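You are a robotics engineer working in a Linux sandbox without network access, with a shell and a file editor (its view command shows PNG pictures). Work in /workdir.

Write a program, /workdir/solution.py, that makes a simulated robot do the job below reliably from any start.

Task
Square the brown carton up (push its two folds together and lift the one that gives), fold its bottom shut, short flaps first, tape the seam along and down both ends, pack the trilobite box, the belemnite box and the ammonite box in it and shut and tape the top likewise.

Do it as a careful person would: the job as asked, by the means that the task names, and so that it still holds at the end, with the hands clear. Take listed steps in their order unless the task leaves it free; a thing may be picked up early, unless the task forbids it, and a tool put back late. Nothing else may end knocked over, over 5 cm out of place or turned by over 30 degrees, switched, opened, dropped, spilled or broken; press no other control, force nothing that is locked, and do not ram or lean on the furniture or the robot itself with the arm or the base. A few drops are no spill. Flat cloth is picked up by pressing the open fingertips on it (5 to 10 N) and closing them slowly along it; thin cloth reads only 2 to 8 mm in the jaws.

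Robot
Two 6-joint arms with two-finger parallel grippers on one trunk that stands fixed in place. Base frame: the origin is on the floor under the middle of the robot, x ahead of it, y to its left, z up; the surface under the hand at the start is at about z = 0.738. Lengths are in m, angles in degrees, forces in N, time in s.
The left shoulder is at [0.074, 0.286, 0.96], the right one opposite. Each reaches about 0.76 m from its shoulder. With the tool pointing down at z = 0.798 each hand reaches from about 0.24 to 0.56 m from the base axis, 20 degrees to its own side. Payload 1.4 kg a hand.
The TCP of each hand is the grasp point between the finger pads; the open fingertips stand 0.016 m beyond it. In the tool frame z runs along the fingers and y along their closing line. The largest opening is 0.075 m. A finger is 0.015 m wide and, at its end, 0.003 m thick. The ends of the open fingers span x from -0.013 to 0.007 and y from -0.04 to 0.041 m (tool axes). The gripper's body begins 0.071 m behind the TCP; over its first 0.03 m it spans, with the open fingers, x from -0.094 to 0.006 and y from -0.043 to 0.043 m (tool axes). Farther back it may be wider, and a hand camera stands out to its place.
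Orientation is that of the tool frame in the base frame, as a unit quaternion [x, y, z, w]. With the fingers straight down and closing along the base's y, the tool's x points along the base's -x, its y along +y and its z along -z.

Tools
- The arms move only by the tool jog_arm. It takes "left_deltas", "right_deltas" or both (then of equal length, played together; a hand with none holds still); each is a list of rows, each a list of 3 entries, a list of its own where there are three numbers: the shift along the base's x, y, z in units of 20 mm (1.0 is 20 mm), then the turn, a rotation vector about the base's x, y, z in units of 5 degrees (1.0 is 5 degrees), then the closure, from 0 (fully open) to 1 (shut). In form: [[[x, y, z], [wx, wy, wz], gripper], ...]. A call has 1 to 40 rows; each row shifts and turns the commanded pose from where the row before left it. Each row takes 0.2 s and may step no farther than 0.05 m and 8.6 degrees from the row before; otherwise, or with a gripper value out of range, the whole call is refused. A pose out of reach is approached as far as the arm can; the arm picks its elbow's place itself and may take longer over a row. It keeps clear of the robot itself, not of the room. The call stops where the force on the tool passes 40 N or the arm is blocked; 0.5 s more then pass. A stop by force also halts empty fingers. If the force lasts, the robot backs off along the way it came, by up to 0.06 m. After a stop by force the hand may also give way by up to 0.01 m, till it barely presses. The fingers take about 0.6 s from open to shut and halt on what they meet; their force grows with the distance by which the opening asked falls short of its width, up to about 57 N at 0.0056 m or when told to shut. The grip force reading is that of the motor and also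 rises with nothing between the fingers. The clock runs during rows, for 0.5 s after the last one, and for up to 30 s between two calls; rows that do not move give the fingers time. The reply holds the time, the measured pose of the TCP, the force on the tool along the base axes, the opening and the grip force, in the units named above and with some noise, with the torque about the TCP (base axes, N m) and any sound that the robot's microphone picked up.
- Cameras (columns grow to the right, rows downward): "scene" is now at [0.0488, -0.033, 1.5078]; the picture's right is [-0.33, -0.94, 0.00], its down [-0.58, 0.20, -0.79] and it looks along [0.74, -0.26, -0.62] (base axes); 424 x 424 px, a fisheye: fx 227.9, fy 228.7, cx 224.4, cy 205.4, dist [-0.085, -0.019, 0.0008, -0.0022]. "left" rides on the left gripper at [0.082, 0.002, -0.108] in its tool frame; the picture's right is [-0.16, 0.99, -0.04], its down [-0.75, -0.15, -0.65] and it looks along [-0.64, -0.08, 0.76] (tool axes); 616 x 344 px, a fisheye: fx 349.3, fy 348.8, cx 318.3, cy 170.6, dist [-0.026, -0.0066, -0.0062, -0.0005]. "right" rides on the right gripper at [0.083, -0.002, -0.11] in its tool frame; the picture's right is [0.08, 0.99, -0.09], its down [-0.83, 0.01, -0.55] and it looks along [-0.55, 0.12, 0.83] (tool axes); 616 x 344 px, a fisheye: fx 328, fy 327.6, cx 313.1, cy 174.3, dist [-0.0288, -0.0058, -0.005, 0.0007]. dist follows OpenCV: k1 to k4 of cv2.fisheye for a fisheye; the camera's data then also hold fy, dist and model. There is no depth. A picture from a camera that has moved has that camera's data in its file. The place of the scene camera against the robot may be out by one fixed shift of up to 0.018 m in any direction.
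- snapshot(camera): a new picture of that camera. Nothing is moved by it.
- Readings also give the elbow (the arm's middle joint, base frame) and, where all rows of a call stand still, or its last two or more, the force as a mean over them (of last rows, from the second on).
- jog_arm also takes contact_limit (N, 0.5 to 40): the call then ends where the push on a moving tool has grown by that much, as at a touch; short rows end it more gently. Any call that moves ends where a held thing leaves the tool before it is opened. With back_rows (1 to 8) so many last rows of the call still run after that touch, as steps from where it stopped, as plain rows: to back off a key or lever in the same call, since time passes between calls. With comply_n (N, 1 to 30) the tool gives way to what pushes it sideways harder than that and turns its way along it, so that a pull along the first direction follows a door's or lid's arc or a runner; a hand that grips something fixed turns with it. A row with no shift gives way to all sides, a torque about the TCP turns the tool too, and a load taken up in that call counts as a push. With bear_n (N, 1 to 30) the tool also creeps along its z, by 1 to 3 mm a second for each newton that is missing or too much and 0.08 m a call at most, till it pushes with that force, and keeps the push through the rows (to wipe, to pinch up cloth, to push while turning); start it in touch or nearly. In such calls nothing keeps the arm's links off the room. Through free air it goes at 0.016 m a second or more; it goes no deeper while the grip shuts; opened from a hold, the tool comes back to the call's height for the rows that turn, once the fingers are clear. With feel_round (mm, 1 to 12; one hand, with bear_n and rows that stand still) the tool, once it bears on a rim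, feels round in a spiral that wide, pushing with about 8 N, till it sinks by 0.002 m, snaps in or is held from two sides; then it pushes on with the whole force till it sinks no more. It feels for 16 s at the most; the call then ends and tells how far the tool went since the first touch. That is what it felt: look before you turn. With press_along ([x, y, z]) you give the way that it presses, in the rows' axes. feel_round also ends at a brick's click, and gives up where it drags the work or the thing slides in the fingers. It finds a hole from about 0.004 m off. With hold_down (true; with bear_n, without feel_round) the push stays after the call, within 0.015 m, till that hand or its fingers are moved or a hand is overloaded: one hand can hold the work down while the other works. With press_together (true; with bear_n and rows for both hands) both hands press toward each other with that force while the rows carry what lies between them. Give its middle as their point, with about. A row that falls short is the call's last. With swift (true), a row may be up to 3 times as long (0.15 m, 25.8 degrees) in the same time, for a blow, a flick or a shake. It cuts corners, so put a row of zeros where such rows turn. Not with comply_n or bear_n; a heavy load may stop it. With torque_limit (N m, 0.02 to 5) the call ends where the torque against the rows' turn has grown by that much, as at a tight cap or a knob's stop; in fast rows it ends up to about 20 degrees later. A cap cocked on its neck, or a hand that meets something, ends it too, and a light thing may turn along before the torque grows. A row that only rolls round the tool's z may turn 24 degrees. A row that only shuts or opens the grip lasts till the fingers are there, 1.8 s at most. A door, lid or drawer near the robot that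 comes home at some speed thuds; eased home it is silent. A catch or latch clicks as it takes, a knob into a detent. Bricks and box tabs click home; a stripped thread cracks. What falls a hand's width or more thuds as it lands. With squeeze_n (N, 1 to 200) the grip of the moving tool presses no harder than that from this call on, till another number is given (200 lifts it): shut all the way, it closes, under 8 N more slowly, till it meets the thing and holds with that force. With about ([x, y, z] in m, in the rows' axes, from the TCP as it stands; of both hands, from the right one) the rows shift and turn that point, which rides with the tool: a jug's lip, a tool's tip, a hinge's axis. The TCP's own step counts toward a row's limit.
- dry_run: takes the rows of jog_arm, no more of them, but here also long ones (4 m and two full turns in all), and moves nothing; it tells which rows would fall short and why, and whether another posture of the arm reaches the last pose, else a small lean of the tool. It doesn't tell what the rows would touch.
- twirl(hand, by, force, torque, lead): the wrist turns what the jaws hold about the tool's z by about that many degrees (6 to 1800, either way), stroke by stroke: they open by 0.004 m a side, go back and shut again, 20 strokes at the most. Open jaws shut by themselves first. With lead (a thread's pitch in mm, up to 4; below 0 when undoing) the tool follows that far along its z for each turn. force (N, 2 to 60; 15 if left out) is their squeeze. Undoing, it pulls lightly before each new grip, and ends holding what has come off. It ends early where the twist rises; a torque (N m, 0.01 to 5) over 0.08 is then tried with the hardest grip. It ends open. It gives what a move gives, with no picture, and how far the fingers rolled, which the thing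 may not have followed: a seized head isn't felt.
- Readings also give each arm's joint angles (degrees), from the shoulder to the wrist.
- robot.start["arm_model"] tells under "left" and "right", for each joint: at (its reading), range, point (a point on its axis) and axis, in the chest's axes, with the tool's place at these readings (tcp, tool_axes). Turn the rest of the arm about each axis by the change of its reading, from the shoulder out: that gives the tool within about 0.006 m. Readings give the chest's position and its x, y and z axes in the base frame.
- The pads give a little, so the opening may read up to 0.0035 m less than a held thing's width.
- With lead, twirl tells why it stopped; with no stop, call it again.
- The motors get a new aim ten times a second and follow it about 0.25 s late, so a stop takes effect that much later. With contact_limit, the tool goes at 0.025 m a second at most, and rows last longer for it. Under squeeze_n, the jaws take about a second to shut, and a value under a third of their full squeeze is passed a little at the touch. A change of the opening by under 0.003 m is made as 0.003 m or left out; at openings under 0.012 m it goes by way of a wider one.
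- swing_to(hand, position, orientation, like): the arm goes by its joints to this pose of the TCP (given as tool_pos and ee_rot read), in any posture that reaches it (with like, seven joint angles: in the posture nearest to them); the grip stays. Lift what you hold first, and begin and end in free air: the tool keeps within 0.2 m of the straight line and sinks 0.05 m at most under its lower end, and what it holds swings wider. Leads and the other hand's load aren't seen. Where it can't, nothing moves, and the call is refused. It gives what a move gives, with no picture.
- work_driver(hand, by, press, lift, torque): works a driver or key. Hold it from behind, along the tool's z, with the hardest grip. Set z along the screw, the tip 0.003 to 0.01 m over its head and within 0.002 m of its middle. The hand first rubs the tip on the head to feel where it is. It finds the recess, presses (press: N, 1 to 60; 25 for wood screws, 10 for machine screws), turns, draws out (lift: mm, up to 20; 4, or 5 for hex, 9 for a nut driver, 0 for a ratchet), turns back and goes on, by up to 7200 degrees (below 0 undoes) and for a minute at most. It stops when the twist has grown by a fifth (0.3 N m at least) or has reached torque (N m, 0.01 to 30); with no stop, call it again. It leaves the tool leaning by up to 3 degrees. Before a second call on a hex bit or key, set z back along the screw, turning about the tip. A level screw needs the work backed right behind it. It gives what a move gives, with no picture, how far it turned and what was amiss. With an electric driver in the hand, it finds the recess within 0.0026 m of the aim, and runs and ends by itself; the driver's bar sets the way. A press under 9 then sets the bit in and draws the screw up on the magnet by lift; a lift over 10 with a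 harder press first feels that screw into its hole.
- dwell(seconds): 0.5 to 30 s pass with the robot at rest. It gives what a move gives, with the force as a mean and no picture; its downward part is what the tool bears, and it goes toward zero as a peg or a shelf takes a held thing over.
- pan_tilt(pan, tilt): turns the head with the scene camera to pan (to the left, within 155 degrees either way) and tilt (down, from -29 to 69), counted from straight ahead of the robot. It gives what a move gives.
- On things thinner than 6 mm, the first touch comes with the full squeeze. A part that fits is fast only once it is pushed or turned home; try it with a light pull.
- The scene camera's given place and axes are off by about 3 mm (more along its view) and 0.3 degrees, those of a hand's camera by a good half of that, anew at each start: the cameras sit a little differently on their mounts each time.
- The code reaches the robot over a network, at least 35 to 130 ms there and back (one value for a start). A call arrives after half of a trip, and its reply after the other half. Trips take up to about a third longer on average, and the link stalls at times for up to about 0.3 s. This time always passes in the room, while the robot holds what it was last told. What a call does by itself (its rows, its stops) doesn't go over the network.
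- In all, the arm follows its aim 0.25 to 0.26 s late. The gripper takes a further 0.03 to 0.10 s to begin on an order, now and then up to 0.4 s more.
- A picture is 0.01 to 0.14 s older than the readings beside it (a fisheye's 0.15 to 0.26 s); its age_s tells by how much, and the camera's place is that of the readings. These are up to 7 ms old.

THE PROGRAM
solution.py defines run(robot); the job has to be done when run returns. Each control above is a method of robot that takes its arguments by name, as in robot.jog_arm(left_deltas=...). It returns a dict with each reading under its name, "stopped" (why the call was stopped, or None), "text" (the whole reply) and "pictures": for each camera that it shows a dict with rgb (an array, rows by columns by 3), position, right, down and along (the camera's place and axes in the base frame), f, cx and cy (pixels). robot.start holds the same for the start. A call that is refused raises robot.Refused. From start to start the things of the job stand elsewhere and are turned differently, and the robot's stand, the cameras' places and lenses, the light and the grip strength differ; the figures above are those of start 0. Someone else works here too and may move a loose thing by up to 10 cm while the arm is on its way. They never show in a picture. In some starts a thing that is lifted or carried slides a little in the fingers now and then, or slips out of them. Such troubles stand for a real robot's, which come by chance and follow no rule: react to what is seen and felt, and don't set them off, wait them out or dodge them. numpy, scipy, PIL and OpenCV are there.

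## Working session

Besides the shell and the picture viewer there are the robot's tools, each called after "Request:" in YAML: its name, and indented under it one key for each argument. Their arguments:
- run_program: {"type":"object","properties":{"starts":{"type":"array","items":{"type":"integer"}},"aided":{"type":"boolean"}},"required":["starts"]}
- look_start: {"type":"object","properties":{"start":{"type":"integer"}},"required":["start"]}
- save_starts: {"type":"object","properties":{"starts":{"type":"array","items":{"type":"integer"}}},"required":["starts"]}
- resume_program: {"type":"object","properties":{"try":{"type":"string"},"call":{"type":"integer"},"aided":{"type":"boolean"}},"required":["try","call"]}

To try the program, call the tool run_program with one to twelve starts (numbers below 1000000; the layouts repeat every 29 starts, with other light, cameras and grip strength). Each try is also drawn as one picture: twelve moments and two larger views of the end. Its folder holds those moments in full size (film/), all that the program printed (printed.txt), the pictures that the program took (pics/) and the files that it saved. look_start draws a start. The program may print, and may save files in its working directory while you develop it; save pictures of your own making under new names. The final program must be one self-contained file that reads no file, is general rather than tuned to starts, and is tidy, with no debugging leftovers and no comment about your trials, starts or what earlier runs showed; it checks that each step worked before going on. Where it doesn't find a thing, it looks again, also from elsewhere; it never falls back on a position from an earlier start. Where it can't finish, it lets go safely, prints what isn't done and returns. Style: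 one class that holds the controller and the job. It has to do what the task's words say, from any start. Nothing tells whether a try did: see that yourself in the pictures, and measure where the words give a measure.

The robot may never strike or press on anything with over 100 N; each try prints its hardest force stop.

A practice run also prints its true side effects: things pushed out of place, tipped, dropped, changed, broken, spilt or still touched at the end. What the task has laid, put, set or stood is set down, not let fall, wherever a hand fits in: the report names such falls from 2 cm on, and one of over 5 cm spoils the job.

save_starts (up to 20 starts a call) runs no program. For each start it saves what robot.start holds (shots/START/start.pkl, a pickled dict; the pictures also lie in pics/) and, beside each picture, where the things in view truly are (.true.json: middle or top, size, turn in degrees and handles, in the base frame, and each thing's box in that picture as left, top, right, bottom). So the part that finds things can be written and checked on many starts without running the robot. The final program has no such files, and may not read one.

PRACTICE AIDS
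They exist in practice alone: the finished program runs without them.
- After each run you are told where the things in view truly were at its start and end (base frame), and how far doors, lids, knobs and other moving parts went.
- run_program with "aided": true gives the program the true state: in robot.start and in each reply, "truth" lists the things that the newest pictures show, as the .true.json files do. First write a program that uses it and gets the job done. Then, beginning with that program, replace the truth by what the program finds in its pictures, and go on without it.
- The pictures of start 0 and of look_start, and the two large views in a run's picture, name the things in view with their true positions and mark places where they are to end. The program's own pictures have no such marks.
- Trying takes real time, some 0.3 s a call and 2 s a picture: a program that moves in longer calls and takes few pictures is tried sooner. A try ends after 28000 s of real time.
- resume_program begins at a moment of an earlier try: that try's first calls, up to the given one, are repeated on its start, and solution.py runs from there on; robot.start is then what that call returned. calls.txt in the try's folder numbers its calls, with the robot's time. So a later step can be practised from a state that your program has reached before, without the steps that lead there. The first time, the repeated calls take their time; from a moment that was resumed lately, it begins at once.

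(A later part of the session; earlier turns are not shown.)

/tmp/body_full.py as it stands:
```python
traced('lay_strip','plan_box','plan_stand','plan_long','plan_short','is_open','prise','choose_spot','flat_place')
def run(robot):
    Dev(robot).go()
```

View /tmp/a.png

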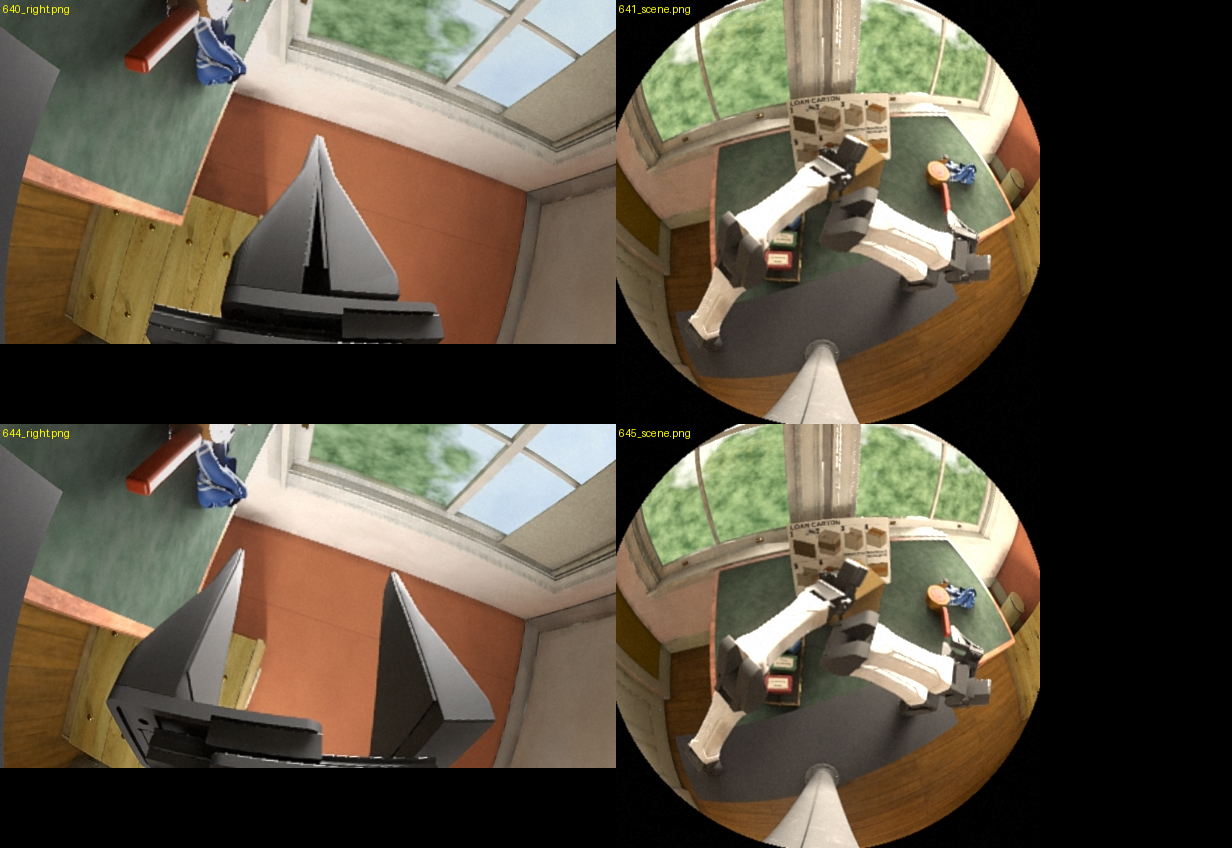

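```bash
cd /workdir && cmp solution.py /tmp/final_157.py; cat dev/body_full.py; sed -n 1,140p dev/dev3.py | grep -n -i "stop" ; for f in runs/1[1-5]*/log.txt; do grep -H -i -E "stop" $f | grep -i -v "left the tool" | cut -c1-200; done | head -50
```

```text
def run(robot):
    Dev(robot).go()
53:        if name=='swing_to': s.log('  SWING',s.n,a['hand'],r.get('stopped'))
55:            ex=' '.join(k[:24]+':'+str(v)[:60] for k,v in r.items() if not k.startswith(('left_','right_','chest','head','left joints','right joints')) and k not in('t','text','truth','pictures','stopped') and v and 'so far' not in k and 'stopped' not in k)
57:            if r['stopped']: s.log('  STOP',r['stopped'][10:130],r.get('heard') or '')
runs/111_start2922/log.txt:  STOP  row 13 (left hand): the arm was blocked (arm near the other arm); the commanded pose is now the measured one 
runs/119_start500008/log.txt:  STOP  row 1 (left hand): the force on the tool passed its limit at 40 N (the readings are from after the stop); the commanded rip
runs/123_start500030/log.txt:  STOP  row 10 (right hand): the force on the tool passed its limit at 40 N (the readings are from after the stop); the command 
runs/127_start500044/log.txt:  STOP  row 8 (right hand): the force on the tool passed its limit at 42 N (the readings are from after the stop); the commande 
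runs/127_start500044/log.txt:  STOP  row 8 (right hand): the force on the tool passed its limit at 44 N (the readings are from after the stop); the commande 
runs/127_start500044/log.txt:  STOP  row 8 (right hand): the force on the tool passed its limit at 42 N (the readings are from after the stop); the commande 
runs/127_start500044/log.txt:  STOP  row 8 (right hand): the force on the tool passed its limit at 41 N (the readings are from after the stop); the commande 
runs/127_start500044/log.txt:  STOP  row 7 (right hand): the force on the tool passed its limit at 88 N (the readings are from after the stop); the commande 
runs/127_start500044/log.txt:  STOP  row 6 (right hand): the force on the tool passed its limit at 45 N (the readings are from after the stop); the commande 
runs/127_start500044/log.txt:  STOP  row 8 (right hand): the force on the tool passed its limit at 46 N (the readings are from after the stop); the commande 
runs/127_start500044/log.txt:  STOP  row 6 (right hand): the force on the tool passed its limit at 46 N (the readings are from after the stop); the commande 
runs/127_start500044/log.txt:  STOP  row 8 (right hand): the force on the tool passed its limit at 46 N (the readings are from after the stop); the commande 
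runs/127_start500044/log.txt:  STOP  row 6 (right hand): the force on the tool passed its limit at 48 N (the readings are from after the stop); the commande 
runs/127_start500044/log.txt:  STOP  row 8 (right hand): the force on the tool passed its limit at 46 N (the readings are from after the stop); the commande 
runs/127_start500044/log.txt:  STOP  row 8 (right hand): the force on the tool passed its limit at 56 N (the readings are from after the stop); the commande 
runs/127_start500044/log.txt:  STOP  row 8 (right hand): the force on the tool passed its limit at 49 N (the readings are from after the stop); the commande 
runs/127_start500044/log.txt:  STOP  row 6 (right hand): the force on the tool passed its limit at 45 N (the readings are from after the stop); the commande 
runs/130_start500052/log.txt:  STOP  row 20 (left hand): the arm was blocked (arm near the other arm); the commanded pose is now the measured one 
runs/133_start500063/log.txt:  STOP  row 7 (left hand): the arm was blocked (hand on something outside); the commanded pose is now the measured one 
runs/133_start500063/log.txt:  STOP  row 7 (left hand): the arm was blocked (hand on something outside); the commanded pose is now the measured one 
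runs/139_start500079/log.txt:  STOP  row 11 (left hand): the force on the tool passed its limit at 45 N (the readings are from after the stop) (forearm on t 
runs/139_start500079/log.txt:  SWING 685 right stopped (left hand): the arm was blocked (forearm on the other arm); the commanded pose is now the measured one
runs/151_start500142/log.txt:  STOP  row 4 (left hand): the force on the tool passed its limit at 40 N (the readings are from after the stop); the commanded 
```

```bash
cd /workdir
cmp solution.py /tmp/final_157.py && echo same
```

```text
same
```

Request:
run_program:
  starts: [500172,500173,500174,500175,500176,500177,500178,500179,500180,500181,500182,500183]

```text
start 500172: the program ran to its end; ended at 1005 s after 555 calls; force stops 0; side effects: none; picture: runs/159_start500172/film.png
truly, at the start (base frame, m): brown carton middle [0.378, -0.141, 0.745], turned -99.0 degrees; trilobite box middle [0.44, 0.089, 0.77], turned -65.0 degrees; brown carton inside top [0.339, -0.135, 0.817], turned -99.0 degrees; belemnite box middle [0.504, 0.022, 0.77], turned 59.0 degrees; ammonite box middle [0.366, 0.152, 0.77], turned 28.0 degrees; brown carton back wall middle [0.357, -0.28, 0.754], turned to 178.0 degrees (shut 90.0, open 0.0); brown carton back bottom flap middle [0.277, -0.268, 0.754], turned to 0.0 degrees (shut 90.0, open 0.0); brown carton front bottom flap middle [0.297, -0.129, 0.745], turned to 0.0 degrees (shut 90.0, open 0.0); brown carton left wall middle [0.382, -0.112, 0.752], turned to 2.0 degrees (shut 90.0, open 0.0); brown carton left bottom flap middle [0.306, -0.1, 0.752], turned to 0.0 degrees (shut 90.0, open 0.0); brown carton back top flap middle [0.437, -0.292, 0.754], turned to 0.0 degrees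 (shut 90.0, open 0.0); brown carton front top flap middle [0.458, -0.154, 0.745], turned to 0.0 degrees (shut 90.0, open 0.0); brown carton left top flap middle [0.459, -0.123, 0.752], turned to 0.0 degrees (shut 90.0, open 0.0); loan board middle [0.43, 0.089, 0.749], turned 50.0 degrees; red tape gun middle [0.447, -0.53, 0.772], turned -19.0 degrees; carton leaflet middle [0.753, -0.206, 0.876], turned -98.0 degrees
truly, at the end (base frame, m): brown carton middle [0.529, -0.199, 0.791], turned -83.0 degrees; ammonite box middle [0.474, -0.208, 0.766], turned -173.0 degrees; brown carton right top flap middle [0.465, -0.277, 0.833], turned to 90.0 degrees (shut 90.0, open 0.0); red tape gun middle [0.443, -0.524, 0.772], turned -17.0 degrees; brown carton right wall middle [0.471, -0.312, 0.791], turned to 87.6 degrees (shut 90.0, open 0.0); brown carton back top flap middle [0.423, -0.218, 0.836], turned to 90.3 degrees (shut 90.0, open 0.0); brown carton back wall middle [0.387, -0.222, 0.791], turned to 92.4 degrees (shut 90.0, open 0.0); brown carton right bottom flap middle [0.465, -0.277, 0.749], turned to 89.7 degrees (shut 90.0, open 0.0); brown carton front top flap middle [0.494, -0.203, 0.836], turned to 90.3 degrees (shut 90.0, open 0.0); brown carton back bottom flap middle [0.423, -0.218, 0.745], turned to 90.0 degrees (shut 90.0, open 0.0); brown carton left top flap middle [0.451, -0.145, 0.833], turned to 90.0 degrees (shut 90.0, open 0.0); brown carton front bottom flap middle [0.494, -0.203, 0.745], turned to 90.0 degrees (shut 90.0, open 0.0); brown carton left wall middle [0.445, -0.11, 0.791], turned to 87.6 degrees (shut 90.0, open 0.0)
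truly, parts that move: brown carton back wall turns from 90 (shut) to 0 (open) degrees: 178 at the start, 45 to 178 on the way, 92.4 at the end; brown carton back bottom flap turns from 90 (shut) to 0 (open) degrees: 0 at the start, -6.6 to 90.4 on the way, 90 at the end; brown carton front bottom flap turns from 90 (shut) to 0 (open) degrees: 0 at the start, 0 to 90.4 on the way, 90 at the end; brown carton left wall turns from 90 (shut) to 0 (open) degrees: 2 at the start, 2 to 135 on the way, 87.6 at the end; brown carton left bottom flap turns from 90 (shut) to 0 (open) degrees: 0 at the start, 0 to 112.3 on the way, 89.7 at the end; brown carton back top flap turns from 90 (shut) to 0 (open) degrees: 0 at the start, -11.2 to 90.4 on the way, 90.3 at the end; brown carton front top flap turns from 90 (shut) to 0 (open) degrees: 0 at the start, -4.5 to 90.4 on the way, 90.3 at the end; brown carton left top flap turns from 90 (shut) to 0 (open) degrees: 0 at the start, 0 to 113.1 on the way, 90 at the end

start 500173: the program ran to its end; ended at 1001 s after 549 calls; force stops 0; side effects: none; picture: runs/159_start500173/film.png
truly, at the start (base frame, m): brown carton middle [0.409, -0.191, 0.743], turned -77.0 degrees; trilobite box middle [0.61, 0.071, 0.767], turned -76.0 degrees; brown carton inside top [0.37, -0.2, 0.814], turned -77.0 degrees; belemnite box middle [0.465, 0.027, 0.767], turned -174.0 degrees; ammonite box middle [0.545, 0.059, 0.767], turned 107.0 degrees; brown carton back bottom flap middle [0.362, -0.346, 0.752], turned to 0.0 degrees (shut 90.0, open 0.0); brown carton front bottom flap middle [0.33, -0.21, 0.743], turned to 0.0 degrees (shut 90.0, open 0.0); brown carton left bottom flap middle [0.327, -0.179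, 0.749], turned to 0.0 degrees (shut 90.0, open 0.0); brown carton back wall middle [0.441, -0.327, 0.752], turned to 178.0 degrees (shut 90.0, open 0.0); brown carton left wall middle [0.402, -0.162, 0.749], turned to 2.0 degrees (shut 90.0, open 0.0); brown carton back top flap middle [0.52, -0.309, 0.752], turned to 0.0 degrees (shut 90.0, open 0.0); brown carton front top flap middle [0.488, -0.172, 0.743], turned to 0.0 degrees (shut 90.0, open 0.0); brown carton left top flap middle [0.477, -0.144, 0.749], turned to 0.0 degrees (shut 90.0, open 0.0); red tape gun middle [0.436, -0.598, 0.77], turned -10.0 degrees; carton leaflet middle [0.756, -0.349, 0.874], turned -91.0 degrees; loan board middle [0.545, 0.059, 0.747], turned -69.0 degrees
truly, at the end (base frame, m): brown carton middle [0.53, -0.216, 0.788], turned -85.0 degrees; ammonite box middle [0.476, -0.225, 0.763], turned -175.0 degrees; brown carton right top flap middle [0.463, -0.292, 0.83], turned to 90.0 degrees (shut 90.0, open 0.0); brown carton back top flap middle [0.423, -0.232, 0.834], turned to 90.3 degrees (shut 90.0, open 0.0); brown carton right wall middle [0.468, -0.327, 0.788], turned to 87.4 degrees (shut 90.0, open 0.0); brown carton back wall middle [0.388, -0.235, 0.788], turned to 92.6 degrees (shut 90.0, open 0.0); red tape gun middle [0.435, -0.601, 0.77], turned -10.0 degrees; brown carton front top flap middle [0.495, -0.219, 0.834], turned to 90.3 degrees (shut 90.0, open 0.0); brown carton left top flap middle [0.454, -0.16, 0.83], turned to 90.0 degrees (shut 90.0, open 0.0); brown carton left wall middle [0.449, -0.124, 0.788], turned to 87.4 degrees (shut 90.0, open 0.0)
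truly, parts that move: brown carton back bottom flap turns from 90 (shut) to 0 (open) degrees: 0 at the start, -10.6 to 90.4 on the way, 90 at the end; brown carton front bottom flap turns from 90 (shut) to 0 (open) degrees: 0 at the start, 0 to 90.4 on the way, 90 at the end; brown carton left bottom flap turns from 90 (shut) to 0 (open) degrees: 0 at the start, 0 to 111 on the way, 89.7 at the end; brown carton back wall turns from 90 (shut) to 0 (open) degrees: 178 at the start, 45 to 178 on the way, 92.6 at the end; brown carton left wall turns from 90 (shut) to 0 (open) degrees: 2 at the start, 2 to 135 on the way, 87.4 at the end; brown carton back top flap turns from 90 (shut) to 0 (open) degrees: 0 at the start, 0 to 90.4 on the way, 90.3 at the end; brown carton front top flap turns from 90 (shut) to 0 (open) degrees: 0 at the start, -2.2 to 90.4 on the way, 90.3 at the end; brown carton left top flap turns from 90 (shut) to 0 (open) degrees: 0 at the start, 0 to 110.6 on the way, 90 at the end

start 500174: the program ran to its end; ended at 993 s after 538 calls; force stops 0; side effects: none; picture: runs/159_start500174/film.png
truly, at the start (base frame, m): trilobite box middle [0.287, 0.093, 0.76], turned -77.0 degrees; brown carton inside top [0.379, -0.094, 0.806], turned -110.0 degrees; belemnite box middle [0.367, 0.122, 0.76], turned -37.0 degrees; ammonite box middle [0.451, 0.127, 0.76], turned -83.0 degrees; brown carton front bottom flap middle [0.34, -0.08, 0.735], turned to 0.0 degrees (shut 90.0, open 0.0); brown carton left bottom flap middle [0.354, -0.053, 0.741], turned to 0.0 degrees (shut 90.0, open 0.0); brown carton back bottom flap middle [0.291, -0.211, 0.743], turned to 0.0 degrees (shut 90.0, open 0.0); brown carton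 left wall middle [0.426, -0.08, 0.741], turned to 2.0 degrees (shut 90.0, open 0.0); brown carton back wall middle [0.368, -0.239, 0.743], turned to 178.0 degrees (shut 90.0, open 0.0); loan board middle [0.373, 0.118, 0.739], turned 104.0 degrees; brown carton left top flap middle [0.499, -0.106, 0.741], turned to 0.0 degrees (shut 90.0, open 0.0); brown carton front top flap middle [0.492, -0.136, 0.735], turned to 0.0 degrees (shut 90.0, open 0.0); brown carton back top flap middle [0.444, -0.267, 0.743], turned to 0.0 degrees (shut 90.0, open 0.0)
truly, at the end (base frame, m): brown carton middle [0.525, -0.181, 0.78], turned -79.0 degrees; ammonite box middle [0.481, -0.195, 0.755], turned -170.0 degrees; brown carton right top flap middle [0.467, -0.262, 0.822], turned to 90.0 degrees (shut 90.0, open 0.0); brown carton back top flap middle [0.42, -0.206, 0.826], turned to 90.3 degrees (shut 90.0, open 0.0); brown carton right wall middle [0.475, -0.297, 0.78], turned to 87.9 degrees (shut 90.0, open 0.0); brown carton back wall middle [0.385, -0.213, 0.78], turned to 92.1 degrees (shut 90.0, open 0.0); red tape gun middle [0.49, -0.502, 0.762], turned 9.0 degrees; brown carton front top flap middle [0.49, -0.188, 0.826], turned to 90.3 degrees (shut 90.0, open 0.0); brown carton left top flap middle [0.444, -0.131, 0.822], turned to 90.0 degrees (shut 90.0, open 0.0); loan board middle [0.373, 0.118, 0.739], turned 104.0 degrees; brown carton left wall middle [0.436, -0.097, 0.78], turned to 87.9 degrees (shut 90.0, open 0.0)
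truly, parts that move: brown carton front bottom flap turns from 90 (shut) to 0 (open) degrees: 0 at the start, -0.1 to 90.4 on the way, 90 at the end; brown carton left bottom flap turns from 90 (shut) to 0 (open) degrees: 0 at the start, 0 to 112.4 on the way, 89.7 at the end; brown carton back bottom flap turns from 90 (shut) to 0 (open) degrees: 0 at the start, -6.9 to 90.4 on the way, 90 at the end; brown carton left wall turns from 90 (shut) to 0 (open) degrees: 2 at the start, 2 to 135 on the way, 87.9 at the end; brown carton back wall turns from 90 (shut) to 0 (open) degrees: 178 at the start, 45 to 178 on the way, 92.1 at the end; brown carton left top flap turns from 90 (shut) to 0 (open) degrees: 0 at the start, 0 to 110.7 on the way, 90 at the end; brown carton front top flap turns from 90 (shut) to 0 (open) degrees: 0 at the start, -3.6 to 90.4 on the way, 90.3 at the end; brown carton back top flap turns from 90 (shut) to 0 (open) degrees: 0 at the start, -8.2 to 90.4 on the way, 90.3 at the end

start 500175: the program ran to its end; ended at 1662 s after 990 calls; force stops 0; side effects: none; picture: runs/159_start500175/film.png
truly, at the start (base frame, m): brown carton middle [0.499, -0.235, 0.747], turned -108.0 degrees; trilobite box middle [0.531, -0.029, 0.773], turned 16.0 degrees; brown carton inside top [0.461, -0.223, 0.819], turned -108.0 degrees; belemnite box middle [0.628, -0.05, 0.773], turned 108.0 degrees; ammonite box middle [0.451, -0.056, 0.773], turned -70.0 degrees; brown carton back bottom flap middle [0.378, -0.344, 0.756], turned to 0.0 degrees (shut 90.0, open 0.0); brown carton right bottom flap middle [0.373, -0.374, 0.75], turned to -0.0 degrees (shut 90.0, open 0.0); brown carton front bottom flap middle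 [0.421, -0.211, 0.747], turned to 0.0 degrees (shut 90.0, open 0.0); brown carton left bottom flap middle [0.434, -0.183, 0.754], turned to 0.0 degrees (shut 90.0, open 0.0); brown carton back wall middle [0.456, -0.369, 0.756], turned to 178.0 degrees (shut 90.0, open 0.0); brown carton left wall middle [0.508, -0.207, 0.754], turned to 2.0 degrees (shut 90.0, open 0.0); brown carton back top flap middle [0.533, -0.393, 0.756], turned to 0.0 degrees (shut 90.0, open 0.0); brown carton front top flap middle [0.576, -0.26, 0.747], turned to 0.0 degrees (shut 90.0, open 0.0); brown carton left top flap middle [0.581, -0.23, 0.754], turned to 0.0 degrees (shut 90.0, open 0.0); loan board middle [0.537, -0.045, 0.752], turned 91.0 degrees
truly, at the end (base frame, m): brown carton middle [0.529, -0.248, 0.793], turned -82.0 degrees; belemnite box middle [0.48, -0.317, 0.772], turned 8.0 degrees; ammonite box middle [0.474, -0.259, 0.768], turned -171.0 degrees; brown carton right top flap middle [0.466, -0.326, 0.835], turned to 90.0 degrees (shut 90.0, open 0.0); brown carton back top flap middle [0.423, -0.269, 0.838], turned to 90.3 degrees (shut 90.0, open 0.0); brown carton back wall middle [0.388, -0.274, 0.793], turned to 92.8 degrees (shut 90.0, open 0.0); brown carton right wall middle [0.473, -0.362, 0.793], turned to 87.2 degrees (shut 90.0, open 0.0); brown carton front top flap middle [0.494, -0.253, 0.838], turned to 90.3 degrees (shut 90.0, open 0.0); brown carton back bottom flap middle [0.423, -0.269, 0.747], turned to 90.0 degrees (shut 90.0, open 0.0); brown carton left top flap middle [0.451, -0.195, 0.835], turned to 90.0 degrees (shut 90.0, open 0.0); red tape gun middle [0.468, -0.661, 0.774], turned -6.0 degrees; brown carton left wall middle [0.445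, -0.16, 0.793], turned to 87.2 degrees (shut 90.0, open 0.0)
truly, parts that move: brown carton back bottom flap turns from 90 (shut) to 0 (open) degrees: 0 at the start, -7.1 to 90.4 on the way, 90 at the end; brown carton right bottom flap turns from 90 (shut) to 0 (open) degrees: -0 at the start, -0.1 to 121.3 on the way, 89.7 at the end; brown carton front bottom flap turns from 90 (shut) to 0 (open) degrees: 0 at the start, -1.3 to 90.4 on the way, 90 at the end; brown carton left bottom flap turns from 90 (shut) to 0 (open) degrees: 0 at the start, -0.9 to 113.2 on the way, 89.7 at the end; brown carton back wall turns from 90 (shut) to 0 (open) degrees: 178 at the start, 45 to 178 on the way, 92.8 at the end; brown carton left wall turns from 90 (shut) to 0 (open) degrees: 2 at the start, 2 to 135 on the way, 87.2 at the end; brown carton back top flap turns from 90 (shut) to 0 (open) degrees: 0 at the start, -5.7 to 90.4 on the way, 90.3 at the end; brown carton front top flap turns from 90 (shut) to 0 (open) degrees: 0 at the start, -2.7 to 90.4 on the way, 90.3 at the end

start 500176: the program ran to its end; ended at 1073 s after 568 calls; force stops 0; side effects: loan board was pushed out of place; picture: runs/159_start500176/film.png
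truly, at the start (base frame, m): brown carton middle [0.389, -0.067, 0.736], turned -70.0 degrees; trilobite box middle [0.534, 0.29, 0.761], turned -26.0 degrees; brown carton inside top [0.352, -0.081, 0.808], turned -70.0 degrees; belemnite box middle [0.507, 0.12, 0.761], turned 46.0 degrees; ammonite box middle [0.51, 0.222, 0.761], turned -8.0 degrees; brown carton left bottom flap middle [0.306, -0.065, 0.743], turned to 0.0 degrees (shut 90.0, open 0.0); brown carton front bottom flap middle [0.312, -0.095, 0.736], turned to 0.0 degrees (shut 90.0, open 0.0); brown carton left wall middle [0.379, -0.039, 0.743], turned to 2.0 degrees (shut 90.0, open 0.0); brown carton back bottom flap middle [0.36, -0.226, 0.745], turned to 0.0 degrees (shut 90.0, open 0.0); brown carton back wall middle [0.437, -0.199, 0.745], turned to 178.0 degrees (shut 90.0, open 0.0); brown carton left top flap middle [0.451, -0.012, 0.743], turned to 0.0 degrees (shut 90.0, open 0.0); brown carton front top flap middle [0.465, -0.039, 0.736], turned to 0.0 degrees (shut 90.0, open 0.0); brown carton back top flap middle [0.513, -0.171, 0.745], turned to 0.0 degrees (shut 90.0, open 0.0); red tape gun middle [0.478, -0.421, 0.763], turned -2.0 degrees; loan board middle [0.517, 0.202, 0.74], turned -11.0 degrees; carton leaflet middle [0.731, -0.059, 0.867], turned -87.0 degrees
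truly, at the end (base frame, m): brown carton middle [0.529, -0.189, 0.782], turned -84.0 degrees; ammonite box middle [0.481, -0.199, 0.757], turned 6.0 degrees; brown carton right top flap middle [0.464, -0.265, 0.824], turned to 90.0 degrees (shut 90.0, open 0.0); brown carton right wall middle [0.469, -0.3, 0.782], turned to 88.2 degrees (shut 90.0, open 0.0); brown carton back top flap middle [0.422, -0.205, 0.827], turned to 90.3 degrees (shut 90.0, open 0.0); red tape gun middle [0.491, -0.432, 0.763], turned -1.0 degrees; brown carton back wall middle [0.387, -0.209, 0.782], turned to 91.8 degrees (shut 90.0, open 0.0); brown carton front top flap middle [0.493, -0.193, 0.827], turned to 90.3 degrees (shut 90.0, open 0.0); brown carton back bottom flap middle [0.422, -0.205, 0.736], turned to 90.0 degrees (shut 90.0, open 0.0); brown carton front bottom flap middle [0.493, -0.193, 0.736], turned to 90.0 degrees (shut 90.0, open 0.0)
truly, parts that move: brown carton left bottom flap turns from 90 (shut) to 0 (open) degrees: 0 at the start, 0 to 110.9 on the way, 89.7 at the end; brown carton front bottom flap turns from 90 (shut) to 0 (open) degrees: 0 at the start, 0 to 90.4 on the way, 90 at the end; brown carton left wall turns from 90 (shut) to 0 (open) degrees: 2 at the start, 2 to 135 on the way, 88.2 at the end; brown carton back bottom flap turns from 90 (shut) to 0 (open) degrees: 0 at the start, -3.1 to 90.4 on the way, 90 at the end; brown carton back wall turns from 90 (shut) to 0 (open) degrees: 178 at the start, 45 to 178 on the way, 91.8 at the end; brown carton left top flap turns from 90 (shut) to 0 (open) degrees: 0 at the start, 0 to 111.2 on the way, 90 at the end; brown carton front top flap turns from 90 (shut) to 0 (open) degrees: 0 at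 the start, -3 to 90.4 on the way, 90.3 at the end; brown carton back top flap turns from 90 (shut) to 0 (open) degrees: 0 at the start, -7.6 to 90.4 on the way, 90.3 at the end

start 500177: the program ran to its end; ended at 1013 s after 543 calls; force stops 0; side effects: none; picture: runs/159_start500177/film.png
truly, at the start (base frame, m): brown carton middle [0.478, -0.094, 0.733], turned -100.0 degrees; trilobite box middle [0.365, 0.268, 0.758], turned -177.0 degrees; brown carton inside top [0.439, -0.087, 0.805], turned -100.0 degrees; belemnite box middle [0.361, 0.184, 0.758], turned -160.0 degrees; ammonite box middle [0.376, 0.111, 0.758], turned 24.0 degrees; brown carton front bottom flap middle [0.398, -0.08, 0.733], turned to 0.0 degrees (shut 90.0, open 0.0); brown carton back bottom flap middle [0.374, -0.218, 0.742], turned to 0.0 degrees (shut 90.0, open 0.0); brown carton left bottom flap middle [0.407, -0.051, 0.739], turned to 0.0 degrees (shut 90.0, open 0.0); loan board middle [0.369, 0.174, 0.737], turned -174.0 degrees; brown carton back wall middle [0.454, -0.232, 0.742], turned to 178.0 degrees (shut 90.0, open 0.0); brown carton left wall middle [0.483, -0.064, 0.739], turned to 2.0 degrees (shut 90.0, open 0.0); brown carton left top flap middle [0.559, -0.077, 0.739], turned to 0.0 degrees (shut 90.0, open 0.0); brown carton front top flap middle [0.558, -0.108, 0.733], turned to 0.0 degrees (shut 90.0, open 0.0); brown carton back top flap middle [0.534, -0.246, 0.742], turned to 0.0 degrees (shut 90.0, open 0.0); red tape gun middle [0.422, -0.466, 0.76], turned -24.0 degrees
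truly, at the end (base frame, m): brown carton middle [0.532, -0.189, 0.779], turned -82.0 degrees; ammonite box middle [0.475, -0.204, 0.754], turned -168.0 degrees; red tape gun middle [0.43, -0.468, 0.76], turned -23.0 degrees; brown carton right top flap middle [0.469, -0.266, 0.82], turned to 90.0 degrees (shut 90.0, open 0.0); brown carton right wall middle [0.475, -0.301, 0.779], turned to 88.0 degrees (shut 90.0, open 0.0); brown carton back top flap middle [0.426, -0.208, 0.824], turned to 90.3 degrees (shut 90.0, open 0.0); brown carton back wall middle [0.39, -0.212, 0.779], turned to 92.0 degrees (shut 90.0, open 0.0); brown carton right bottom flap middle [0.469, -0.266, 0.737], turned to 89.7 degrees (shut 90.0, open 0.0); brown carton front top flap middle [0.496, -0.193, 0.824], turned to 90.3 degrees (shut 90.0, open 0.0); loan board middle [0.369, 0.174, 0.737], turned -174.0 degrees; brown carton left top flap middle [0.453, -0.135, 0.82], turned to 90.0 degrees (shut 90.0, open 0.0)
truly, parts that move: brown carton front bottom flap turns from 90 (shut) to 0 (open) degrees: 0 at the start, 0 to 90.4 on the way, 90 at the end; brown carton back bottom flap turns from 90 (shut) to 0 (open) degrees: 0 at the start, -3.7 to 90.4 on the way, 90 at the end; brown carton left bottom flap turns from 90 (shut) to 0 (open) degrees: 0 at the start, 0 to 111.8 on the way, 89.7 at the end; brown carton back wall turns from 90 (shut) to 0 (open) degrees: 178 at the start, 45 to 178 on the way, 92 at the end; brown carton left wall turns from 90 (shut) to 0 (open) degrees: 2 at the start, 2 to 135 on the way, 88 at the end; brown carton left top flap turns from 90 (shut) to 0 (open) degrees: 0 at the start, 0 to 110.5 on the way, 90 at the end; brown carton front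 top flap turns from 90 (shut) to 0 (open) degrees: 0 at the start, -4.7 to 90.4 on the way, 90.3 at the end; brown carton back top flap turns from 90 (shut) to 0 (open) degrees: 0 at the start, -6 to 90.4 on the way, 90.3 at the end

start 500178: the program ran to its end; ended at 1191 s after 654 calls; force stops 0; side effects: none; picture: runs/159_start500178/film.png
truly, at the start (base frame, m): trilobite box middle [0.422, -0.025, 0.763], turned 166.0 degrees; brown carton inside top [0.429, -0.219, 0.812], turned -115.0 degrees; belemnite box middle [0.59, -0.066, 0.763], turned -103.0 degrees; ammonite box middle [0.508, -0.037, 0.763], turned -103.0 degrees; brown carton front bottom flap middle [0.391, -0.202, 0.74], turned to 0.0 degrees (shut 90.0, open 0.0); brown carton left bottom flap middle [0.407, -0.176, 0.747], turned to 0.0 degrees (shut 90.0, open 0.0); brown carton back bottom flap middle [0.333, -0.329, 0.749], turned to 0.0 degrees (shut 90.0, open 0.0); brown carton right bottom flap middle [0.324, -0.358, 0.743], turned to -0.0 degrees (shut 90.0, open 0.0); brown carton left wall middle [0.478, -0.208, 0.747], turned to 2.0 degrees (shut 90.0, open 0.0); brown carton back wall middle [0.407, -0.363, 0.749], turned to 178.0 degrees (shut 90.0, open 0.0); brown carton left top flap middle [0.548, -0.24, 0.747], turned to 0.0 degrees (shut 90.0, open 0.0); brown carton front top flap middle [0.539, -0.269, 0.74], turned to 0.0 degrees (shut 90.0, open 0.0); brown carton back top flap middle [0.481, -0.397, 0.749], turned to 0.0 degrees (shut 90.0, open 0.0); loan board middle [0.501, -0.047, 0.745], turned 75.0 degrees
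truly, at the end (base frame, m): brown carton middle [0.519, -0.248, 0.786], turned -85.0 degrees; ammonite box middle [0.455, -0.257, 0.759], turned -174.0 degrees; brown carton right top flap middle [0.452, -0.322, 0.828], turned to 90.0 degrees (shut 90.0, open 0.0); brown carton back top flap middle [0.411, -0.261, 0.831], turned to 90.3 degrees (shut 90.0, open 0.0); brown carton right wall middle [0.455, -0.357, 0.786], turned to 88.3 degrees (shut 90.0, open 0.0); brown carton back wall middle [0.376, -0.264, 0.786], turned to 91.7 degrees (shut 90.0, open 0.0); brown carton front top flap middle [0.483, -0.251, 0.831], turned to 90.3 degrees (shut 90.0, open 0.0); brown carton left top flap middle [0.443, -0.19, 0.828], turned to 90.0 degrees (shut 90.0, open 0.0); red tape gun middle [0.448, -0.663, 0.768], turned -5.0 degrees; brown carton left wall middle [0.439, -0.154, 0.786], turned to 88.3 degrees (shut 90.0, open 0.0)
truly, parts that move: brown carton front bottom flap turns from 90 (shut) to 0 (open) degrees: 0 at the start, 0 to 90.4 on the way, 90 at the end; brown carton left bottom flap turns from 90 (shut) to 0 (open) degrees: 0 at the start, 0 to 111.1 on the way, 89.7 at the end; brown carton back bottom flap turns from 90 (shut) to 0 (open) degrees: 0 at the start, -9.2 to 90.4 on the way, 90 at the end; brown carton right bottom flap turns from 90 (shut) to 0 (open) degrees: -0 at the start, -0 to 119.5 on the way, 89.7 at the end; brown carton left wall turns from 90 (shut) to 0 (open) degrees: 2 at the start, 2 to 135 on the way, 88.3 at the end; brown carton back wall turns from 90 (shut) to 0 (open) degrees: 178 at the start, 45 to 178 on the way, 91.7 at the end; brown carton left top flap turns from 90 (shut) to 0 (open) degrees: 0 at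 the start, 0 to 111.8 on the way, 90 at the end; brown carton front top flap turns from 90 (shut) to 0 (open) degrees: 0 at the start, -2.5 to 90.4 on the way, 90.3 at the end

start 500179: the program ran to its end; ended at 991 s after 541 calls; force stops 0; side effects: none; picture: runs/159_start500179/film.png
truly, at the start (base frame, m): brown carton middle [0.285, -0.112, 0.735], turned -88.0 degrees; trilobite box middle [0.354, 0.083, 0.76], turned 94.0 degrees; brown carton inside top [0.245, -0.113, 0.807], turned -88.0 degrees; belemnite box middle [0.424, 0.095, 0.76], turned 78.0 degrees; ammonite box middle [0.285, 0.062, 0.76], turned -94.0 degrees; brown carton back top flap middle [0.372, -0.248, 0.744], turned to 0.0 degrees (shut 90.0, open 0.0); brown carton back wall middle [0.29, -0.252, 0.744], turned to 178.0 degrees (shut 90.0, open 0.0); loan board middle [0.348, 0.08, 0.739], turned 97.0 degrees; brown carton front top flap middle [0.366, -0.109, 0.735], turned to 0.0 degrees (shut 90.0, open 0.0); brown carton left top flap middle [0.361, -0.079, 0.741], turned to 0.0 degrees (shut 90.0, open 0.0); brown carton back bottom flap middle [0.209, -0.255, 0.744], turned to 0.0 degrees (shut 90.0, open 0.0); brown carton left wall middle [0.284, -0.082, 0.741], turned to 2.0 degrees (shut 90.0, open 0.0); brown carton front bottom flap middle [0.204, -0.115, 0.735], turned to 0.0 degrees (shut 90.0, open 0.0); carton leaflet middle [0.61, -0.11, 0.866], turned -83.0 degrees; brown carton left bottom flap middle [0.206, -0.085, 0.741], turned to 0.0 degrees (shut 90.0, open 0.0); red tape gun middle [0.377, -0.512, 0.762], turned -8.0 degrees
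truly, at the end (base frame, m): brown carton middle [0.461, -0.196, 0.781], turned -83.0 degrees; belemnite box middle [0.413, -0.267, 0.759], turned 10.0 degrees; ammonite box middle [0.414, -0.205, 0.755], turned 8.0 degrees; brown carton right top flap middle [0.397, -0.272, 0.822], turned to 90.0 degrees (shut 90.0, open 0.0); red tape gun middle [0.383, -0.514, 0.762], turned -7.0 degrees; brown carton right wall middle [0.403, -0.308, 0.781], turned to 88.1 degrees (shut 90.0, open 0.0); brown carton back top flap middle [0.355, -0.213, 0.826], turned to 90.3 degrees (shut 90.0, open 0.0); brown carton back wall middle [0.319, -0.217, 0.781], turned to 91.9 degrees (shut 90.0, open 0.0); brown carton front top flap middle [0.426, -0.2, 0.826], turned to 90.3 degrees (shut 90.0, open 0.0); brown carton left top flap middle [0.383, -0.141, 0.822], turned to 90.0 degrees (shut 90.0, open 0.0); brown carton left wall middle [0.378, -0.105, 0.781], turned to 88.1 degrees (shut 90.0, open 0.0)
truly, parts that move: brown carton back top flap turns from 90 (shut) to 0 (open) degrees: 0 at the start, -6 to 90.4 on the way, 90.3 at the end; brown carton back wall turns from 90 (shut) to 0 (open) degrees: 178 at the start, 45 to 178 on the way, 91.9 at the end; brown carton front top flap turns from 90 (shut) to 0 (open) degrees: 0 at the start, -2.3 to 90.4 on the way, 90.3 at the end; brown carton left top flap turns from 90 (shut) to 0 (open) degrees: 0 at the start, 0 to 107.4 on the way, 90 at the end; brown carton back bottom flap turns from 90 (shut) to 0 (open) degrees: 0 at the start, -5.2 to 90.4 on the way, 90 at the end; brown carton left wall turns from 90 (shut) to 0 (open) degrees: 2 at the start, 2 to 135 on the way, 88.1 at the end; brown carton front bottom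 flap turns from 90 (shut) to 0 (open) degrees: 0 at the start, -0.8 to 90.4 on the way, 90 at the end; brown carton left bottom flap turns from 90 (shut) to 0 (open) degrees: 0 at the start, 0 to 107.7 on the way, 89.7 at the end

start 500180: the program ran to its end; ended at 1002 s after 516 calls; force stops 0; side effects: none; picture: runs/159_start500180/film.png
truly, at the start (base frame, m): brown carton middle [0.4, -0.171, 0.749], turned -100.0 degrees; trilobite box middle [0.297, 0.035, 0.773], turned 91.0 degrees; brown carton inside top [0.361, -0.163, 0.821], turned -100.0 degrees; belemnite box middle [0.461, 0.043, 0.773], turned -99.0 degrees; ammonite box middle [0.377, 0.035, 0.773], turned 169.0 degrees; loan board middle [0.377, 0.035, 0.753], turned 90.0 degrees; brown carton back bottom flap middle [0.295, -0.294, 0.758], turned to 0.0 degrees (shut 90.0, open 0.0); brown carton back wall middle [0.375, -0.308, 0.758], turned to 178.0 degrees (shut 90.0, open 0.0); brown carton front bottom flap middle [0.32, -0.156, 0.749], turned to 0.0 degrees (shut 90.0, open 0.0); brown carton left bottom flap middle [0.329, -0.127, 0.755], turned to 0.0 degrees (shut 90.0, open 0.0); brown carton left wall middle [0.405, -0.141, 0.755], turned to 2.0 degrees (shut 90.0, open 0.0); brown carton back top flap middle [0.455, -0.323, 0.758], turned to 0.0 degrees (shut 90.0, open 0.0); brown carton front top flap middle [0.48, -0.185, 0.749], turned to 0.0 degrees (shut 90.0, open 0.0); brown carton left top flap middle [0.481, -0.155, 0.755], turned to 0.0 degrees (shut 90.0, open 0.0); red tape gun middle [0.407, -0.552, 0.776], turned -6.0 degrees; carton leaflet middle [0.721, -0.25, 0.88], turned -82.0 degrees
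truly, at the end (base frame, m): brown carton middle [0.527, -0.189, 0.795], turned -87.0 degrees; belemnite box middle [0.479, -0.26, 0.773], turned -2.0 degrees; ammonite box middle [0.474, -0.2, 0.769], turned 4.0 degrees; red tape gun middle [0.409, -0.555, 0.776], turned -4.0 degrees; brown carton right top flap middle [0.459, -0.263, 0.837], turned to 90.0 degrees (shut 90.0, open 0.0); brown carton right wall middle [0.462, -0.298, 0.795], turned to 87.5 degrees (shut 90.0, open 0.0); brown carton back top flap middle [0.42, -0.202, 0.84], turned to 90.3 degrees (shut 90.0, open 0.0); brown carton back wall middle [0.384, -0.204, 0.795], turned to 92.5 degrees (shut 90.0, open 0.0); brown carton front top flap middle [0.492, -0.192, 0.84], turned to 90.3 degrees (shut 90.0, open 0.0); brown carton left top flap middle [0.453, -0.131, 0.837], turned to 90.0 degrees (shut 90.0, open 0.0)
truly, parts that move: brown carton back bottom flap turns from 90 (shut) to 0 (open) degrees: 0 at the start, -5.2 to 90.4 on the way, 90 at the end; brown carton back wall turns from 90 (shut) to 0 (open) degrees: 178 at the start, 45 to 178 on the way, 92.5 at the end; brown carton front bottom flap turns from 90 (shut) to 0 (open) degrees: 0 at the start, 0 to 90.4 on the way, 90 at the end; brown carton left bottom flap turns from 90 (shut) to 0 (open) degrees: 0 at the start, 0 to 108.9 on the way, 89.7 at the end; brown carton left wall turns from 90 (shut) to 0 (open) degrees: 2 at the start, 2 to 135 on the way, 87.5 at the end; brown carton back top flap turns from 90 (shut) to 0 (open) degrees: 0 at the start, -12.2 to 90.4 on the way, 90.3 at the end; brown carton front top flap turns from 90 (shut) to 0 (open) degrees: 0 at the start, -3.3 to 90.4 on the way, 90.3 at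 the end; brown carton left top flap turns from 90 (shut) to 0 (open) degrees: 0 at the start, 0 to 109.6 on the way, 90 at the end

start 500181: the program ran to its end; ended at 1064 s after 557 calls; force stops 0; side effects: none; picture: runs/159_start500181/film.png
truly, at the start (base frame, m): brown carton middle [0.45, 0.003, 0.751], turned 0.0 degrees; trilobite box middle [0.471, 0.222, 0.775], turned -5.0 degrees; brown carton inside top [0.451, -0.036, 0.823], turned 0.0 degrees; belemnite box middle [0.387, 0.216, 0.775], turned 88.0 degrees; ammonite box middle [0.561, 0.201, 0.775], turned 104.0 degrees; loan board middle [0.473, 0.211, 0.755], turned -88.0 degrees; brown carton left bottom flap middle [0.421, -0.074, 0.758], turned to 0.0 degrees (shut 90.0, open 0.0); brown carton left wall middle [0.42, 0.003, 0.758], turned to 2.0 degrees (shut 90.0, open 0.0); brown carton left top flap middle [0.42, 0.081, 0.758], turned to 0.0 degrees (shut 90.0, open 0.0); brown carton front bottom flap middle [0.451, -0.078, 0.751], turned to 0.0 degrees (shut 90.0, open 0.0); brown carton front top flap middle [0.45, 0.085, 0.751], turned to 0.0 degrees (shut 90.0, open 0.0); brown carton back top flap middle [0.59, 0.086, 0.76], turned to 0.0 degrees (shut 90.0, open 0.0); brown carton back bottom flap middle [0.591, -0.077, 0.76], turned to 0.0 degrees (shut 90.0, open 0.0); brown carton back wall middle [0.59, 0.005, 0.76], turned to 178.0 degrees (shut 90.0, open 0.0)
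truly, at the end (base frame, m): brown carton middle [0.544, -0.184, 0.797], turned -83.0 degrees; ammonite box middle [0.489, -0.194, 0.771], turned -174.0 degrees; red tape gun middle [0.479, -0.432, 0.779], turned -16.0 degrees; brown carton right top flap middle [0.48, -0.262, 0.839], turned to 90.0 degrees (shut 90.0, open 0.0); brown carton right wall middle [0.486, -0.297, 0.797], turned to 87.4 degrees (shut 90.0, open 0.0); brown carton back top flap middle [0.438, -0.204, 0.843], turned to 90.3 degrees (shut 90.0, open 0.0); brown carton back wall middle [0.402, -0.208, 0.797], turned to 92.6 degrees (shut 90.0, open 0.0); brown carton front top flap middle [0.509, -0.189, 0.843], turned to 90.3 degrees (shut 90.0, open 0.0); loan board middle [0.473, 0.211, 0.756], turned -88.0 degrees; brown carton left top flap middle [0.466, -0.13, 0.839], turned to 90.0 degrees (shut 90.0, open 0.0)
truly, parts that move: brown carton left bottom flap turns from 90 (shut) to 0 (open) degrees: 0 at the start, 0 to 109.1 on the way, 89.7 at the end; brown carton left wall turns from 90 (shut) to 0 (open) degrees: 2 at the start, 2 to 135 on the way, 87.4 at the end; brown carton left top flap turns from 90 (shut) to 0 (open) degrees: 0 at the start, 0 to 108.2 on the way, 90 at the end; brown carton front bottom flap turns from 90 (shut) to 0 (open) degrees: 0 at the start, -0.7 to 90.4 on the way, 90 at the end; brown carton front top flap turns from 90 (shut) to 0 (open) degrees: 0 at the start, -1.8 to 90.4 on the way, 90.3 at the end; brown carton back top flap turns from 90 (shut) to 0 (open) degrees: 0 at the start, -7.1 to 90.4 on the way, 90.3 at the end; brown carton back bottom flap turns from 90 (shut) to 0 (open) degrees: 0 at the start, -3.3 to 90.4 on the way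, 90 at the end; brown carton back wall turns from 90 (shut) to 0 (open) degrees: 178 at the start, 45 to 178 on the way, 92.6 at the end

start 500182: the program ran to its end; ended at 1002 s after 533 calls; force stops 0; side effects: none; picture: runs/159_start500182/film.png
truly, at the start (base frame, m): brown carton middle [0.356, -0.187, 0.747], turned -85.0 degrees; trilobite box middle [0.32, 0.047, 0.772], turned 100.0 degrees; brown carton inside top [0.316, -0.19, 0.819], turned -85.0 degrees; belemnite box middle [0.244, 0.003, 0.772], turned -57.0 degrees; ammonite box middle [0.406, 0.095, 0.772], turned -65.0 degrees; brown carton left wall middle [0.353, -0.157, 0.754], turned to 2.0 degrees (shut 90.0, open 0.0); brown carton left bottom flap middle [0.276, -0.164, 0.754], turned to 0.0 degrees (shut 90.0, open 0.0); brown carton front bottom flap middle [0.275, -0.194, 0.747], turned to 0.0 degrees (shut 90.0, open 0.0); brown carton left top flap middle [0.43, -0.15, 0.754], turned to 0.0 degrees (shut 90.0, open 0.0); brown carton front top flap middle [0.437, -0.18, 0.747], turned to 0.0 degrees (shut 90.0, open 0.0); loan board middle [0.32, 0.047, 0.751], turned 120.0 degrees; brown carton back wall middle [0.368, -0.326, 0.756], turned to 178.0 degrees (shut 90.0, open 0.0); brown carton back bottom flap middle [0.287, -0.333, 0.756], turned to 0.0 degrees (shut 90.0, open 0.0); brown carton back top flap middle [0.449, -0.319, 0.756], turned to 0.0 degrees (shut 90.0, open 0.0); carton leaflet middle [0.671, -0.286, 0.878], turned -82.0 degrees; red tape gun middle [0.333, -0.55, 0.774], turned 15.0 degrees
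truly, at the end (base frame, m): brown carton middle [0.497, -0.203, 0.793], turned -81.0 degrees; ammonite box middle [0.446, -0.216, 0.767], turned -170.0 degrees; red tape gun middle [0.334, -0.549, 0.774], turned 16.0 degrees; brown carton right top flap middle [0.435, -0.282, 0.835], turned to 90.0 degrees (shut 90.0, open 0.0); brown carton right wall middle [0.442, -0.318, 0.793], turned to 87.3 degrees (shut 90.0, open 0.0); brown carton back top flap middle [0.392, -0.225, 0.838], turned to 90.3 degrees (shut 90.0, open 0.0); brown carton back wall middle [0.356, -0.231, 0.793], turned to 92.7 degrees (shut 90.0, open 0.0); brown carton front top flap middle [0.462, -0.208, 0.838], turned to 90.3 degrees (shut 90.0, open 0.0); brown carton back bottom flap middle [0.392, -0.225, 0.747], turned to 90.0 degrees (shut 90.0, open 0.0); brown carton left top flap middle [0.418, -0.151, 0.835], turned to 90.0 degrees (shut 90.0, open 0.0); brown carton left wall middle [0.411, -0.116, 0.793], turned to 87.3 degrees (shut 90.0, open 0.0)
truly, parts that move: brown carton left wall turns from 90 (shut) to 0 (open) degrees: 2 at the start, 2 to 135 on the way, 87.3 at the end; brown carton left bottom flap turns from 90 (shut) to 0 (open) degrees: 0 at the start, 0 to 112.4 on the way, 89.7 at the end; brown carton front bottom flap turns from 90 (shut) to 0 (open) degrees: 0 at the start, 0 to 90.4 on the way, 90 at the end; brown carton left top flap turns from 90 (shut) to 0 (open) degrees: 0 at the start, 0 to 110.4 on the way, 90 at the end; brown carton front top flap turns from 90 (shut) to 0 (open) degrees: 0 at the start, -2.1 to 90.4 on the way, 90.3 at the end; brown carton back wall turns from 90 (shut) to 0 (open) degrees: 178 at the start, 45 to 178 on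 the way, 92.7 at the end; brown carton back bottom flap turns from 90 (shut) to 0 (open) degrees: 0 at the start, -5.9 to 90.4 on the way, 90 at the end; brown carton back top flap turns from 90 (shut) to 0 (open) degrees: 0 at the start, 0 to 90.4 on the way, 90.3 at the end

start 500183: the program ran to its end; ended at 1070 s after 554 calls; force stops 0; side effects: none; picture: runs/159_start500183/film.png
truly, at the start (base frame, m): brown carton middle [0.386, -0.104, 0.735], turned -110.0 degrees; trilobite box middle [0.505, 0.149, 0.76], turned 149.0 degrees; brown carton inside top [0.348, -0.091, 0.807], turned -110.0 degrees; belemnite box middle [0.593, 0.187, 0.76], turned -56.0 degrees; ammonite box middle [0.415, 0.118, 0.76], turned -57.0 degrees; loan board middle [0.505, 0.149, 0.739], turned 108.0 degrees; brown carton left bottom flap middle [0.323, -0.05, 0.741], turned to 0.0 degrees (shut 90.0, open 0.0); brown carton front bottom flap middle [0.309, -0.077, 0.735], turned to 0.0 degrees (shut 90.0, open 0.0); brown carton back bottom flap middle [0.262, -0.209, 0.744], turned to 0.0 degrees (shut 90.0, open 0.0); brown carton left wall middle [0.396, -0.076, 0.741], turned to 2.0 degrees (shut 90.0, open 0.0); brown carton back wall middle [0.339, -0.236, 0.744], turned to 178.0 degrees (shut 90.0, open 0.0); brown carton left top flap middle [0.469, -0.102, 0.741], turned to 0.0 degrees (shut 90.0, open 0.0); brown carton front top flap middle [0.462, -0.132, 0.735], turned to 0.0 degrees (shut 90.0, open 0.0); brown carton back top flap middle [0.415, -0.264, 0.744], turned to 0.0 degrees (shut 90.0, open 0.0)
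truly, at the end (base frame, m): brown carton middle [0.532, -0.188, 0.781], turned -85.0 degrees; ammonite box middle [0.478, -0.196, 0.756], turned 5.0 degrees; brown carton right top flap middle [0.464, -0.263, 0.822], turned to 90.0 degrees (shut 90.0, open 0.0); red tape gun middle [0.46, -0.521, 0.762], turned 10.0 degrees; brown carton right wall middle [0.469, -0.298, 0.781], turned to 87.2 degrees (shut 90.0, open 0.0); brown carton back top flap middle [0.425, -0.203, 0.826], turned to 90.3 degrees (shut 90.0, open 0.0); brown carton back wall middle [0.389, -0.206, 0.781], turned to 92.8 degrees (shut 90.0, open 0.0); brown carton front top flap middle [0.496, -0.191, 0.826], turned to 90.3 degrees (shut 90.0, open 0.0); brown carton back bottom flap middle [0.425, -0.203, 0.735], turned to 90.0 degrees (shut 90.0, open 0.0); brown carton left top flap middle [0.457, -0.131, 0.822], turned to 90.0 degrees (shut 90.0, open 0.0)
truly, parts that move: brown carton left bottom flap turns from 90 (shut) to 0 (open) degrees: 0 at the start, 0 to 111.6 on the way, 89.7 at the end; brown carton front bottom flap turns from 90 (shut) to 0 (open) degrees: 0 at the start, 0 to 90.4 on the way, 90 at the end; brown carton back bottom flap turns from 90 (shut) to 0 (open) degrees: 0 at the start, -4.5 to 90.4 on the way, 90 at the end; brown carton left wall turns from 90 (shut) to 0 (open) degrees: 2 at the start, 2 to 135 on the way, 87.2 at the end; brown carton back wall turns from 90 (shut) to 0 (open) degrees: 178 at the start, 45 to 178 on the way, 92.8 at the end; brown carton left top flap turns from 90 (shut) to 0 (open) degrees: 0 at the start, 0 to 114.2 on the way, 90 at the end; brown carton front top flap turns from 90 (shut) to 0 (open) degrees: 0 at the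 start, -3.8 to 90.4 on the way, 90.3 at the end; brown carton back top flap turns from 90 (shut) to 0 (open) degrees: 0 at the start, -8 to 90.4 on the way, 90.3 at the end
```

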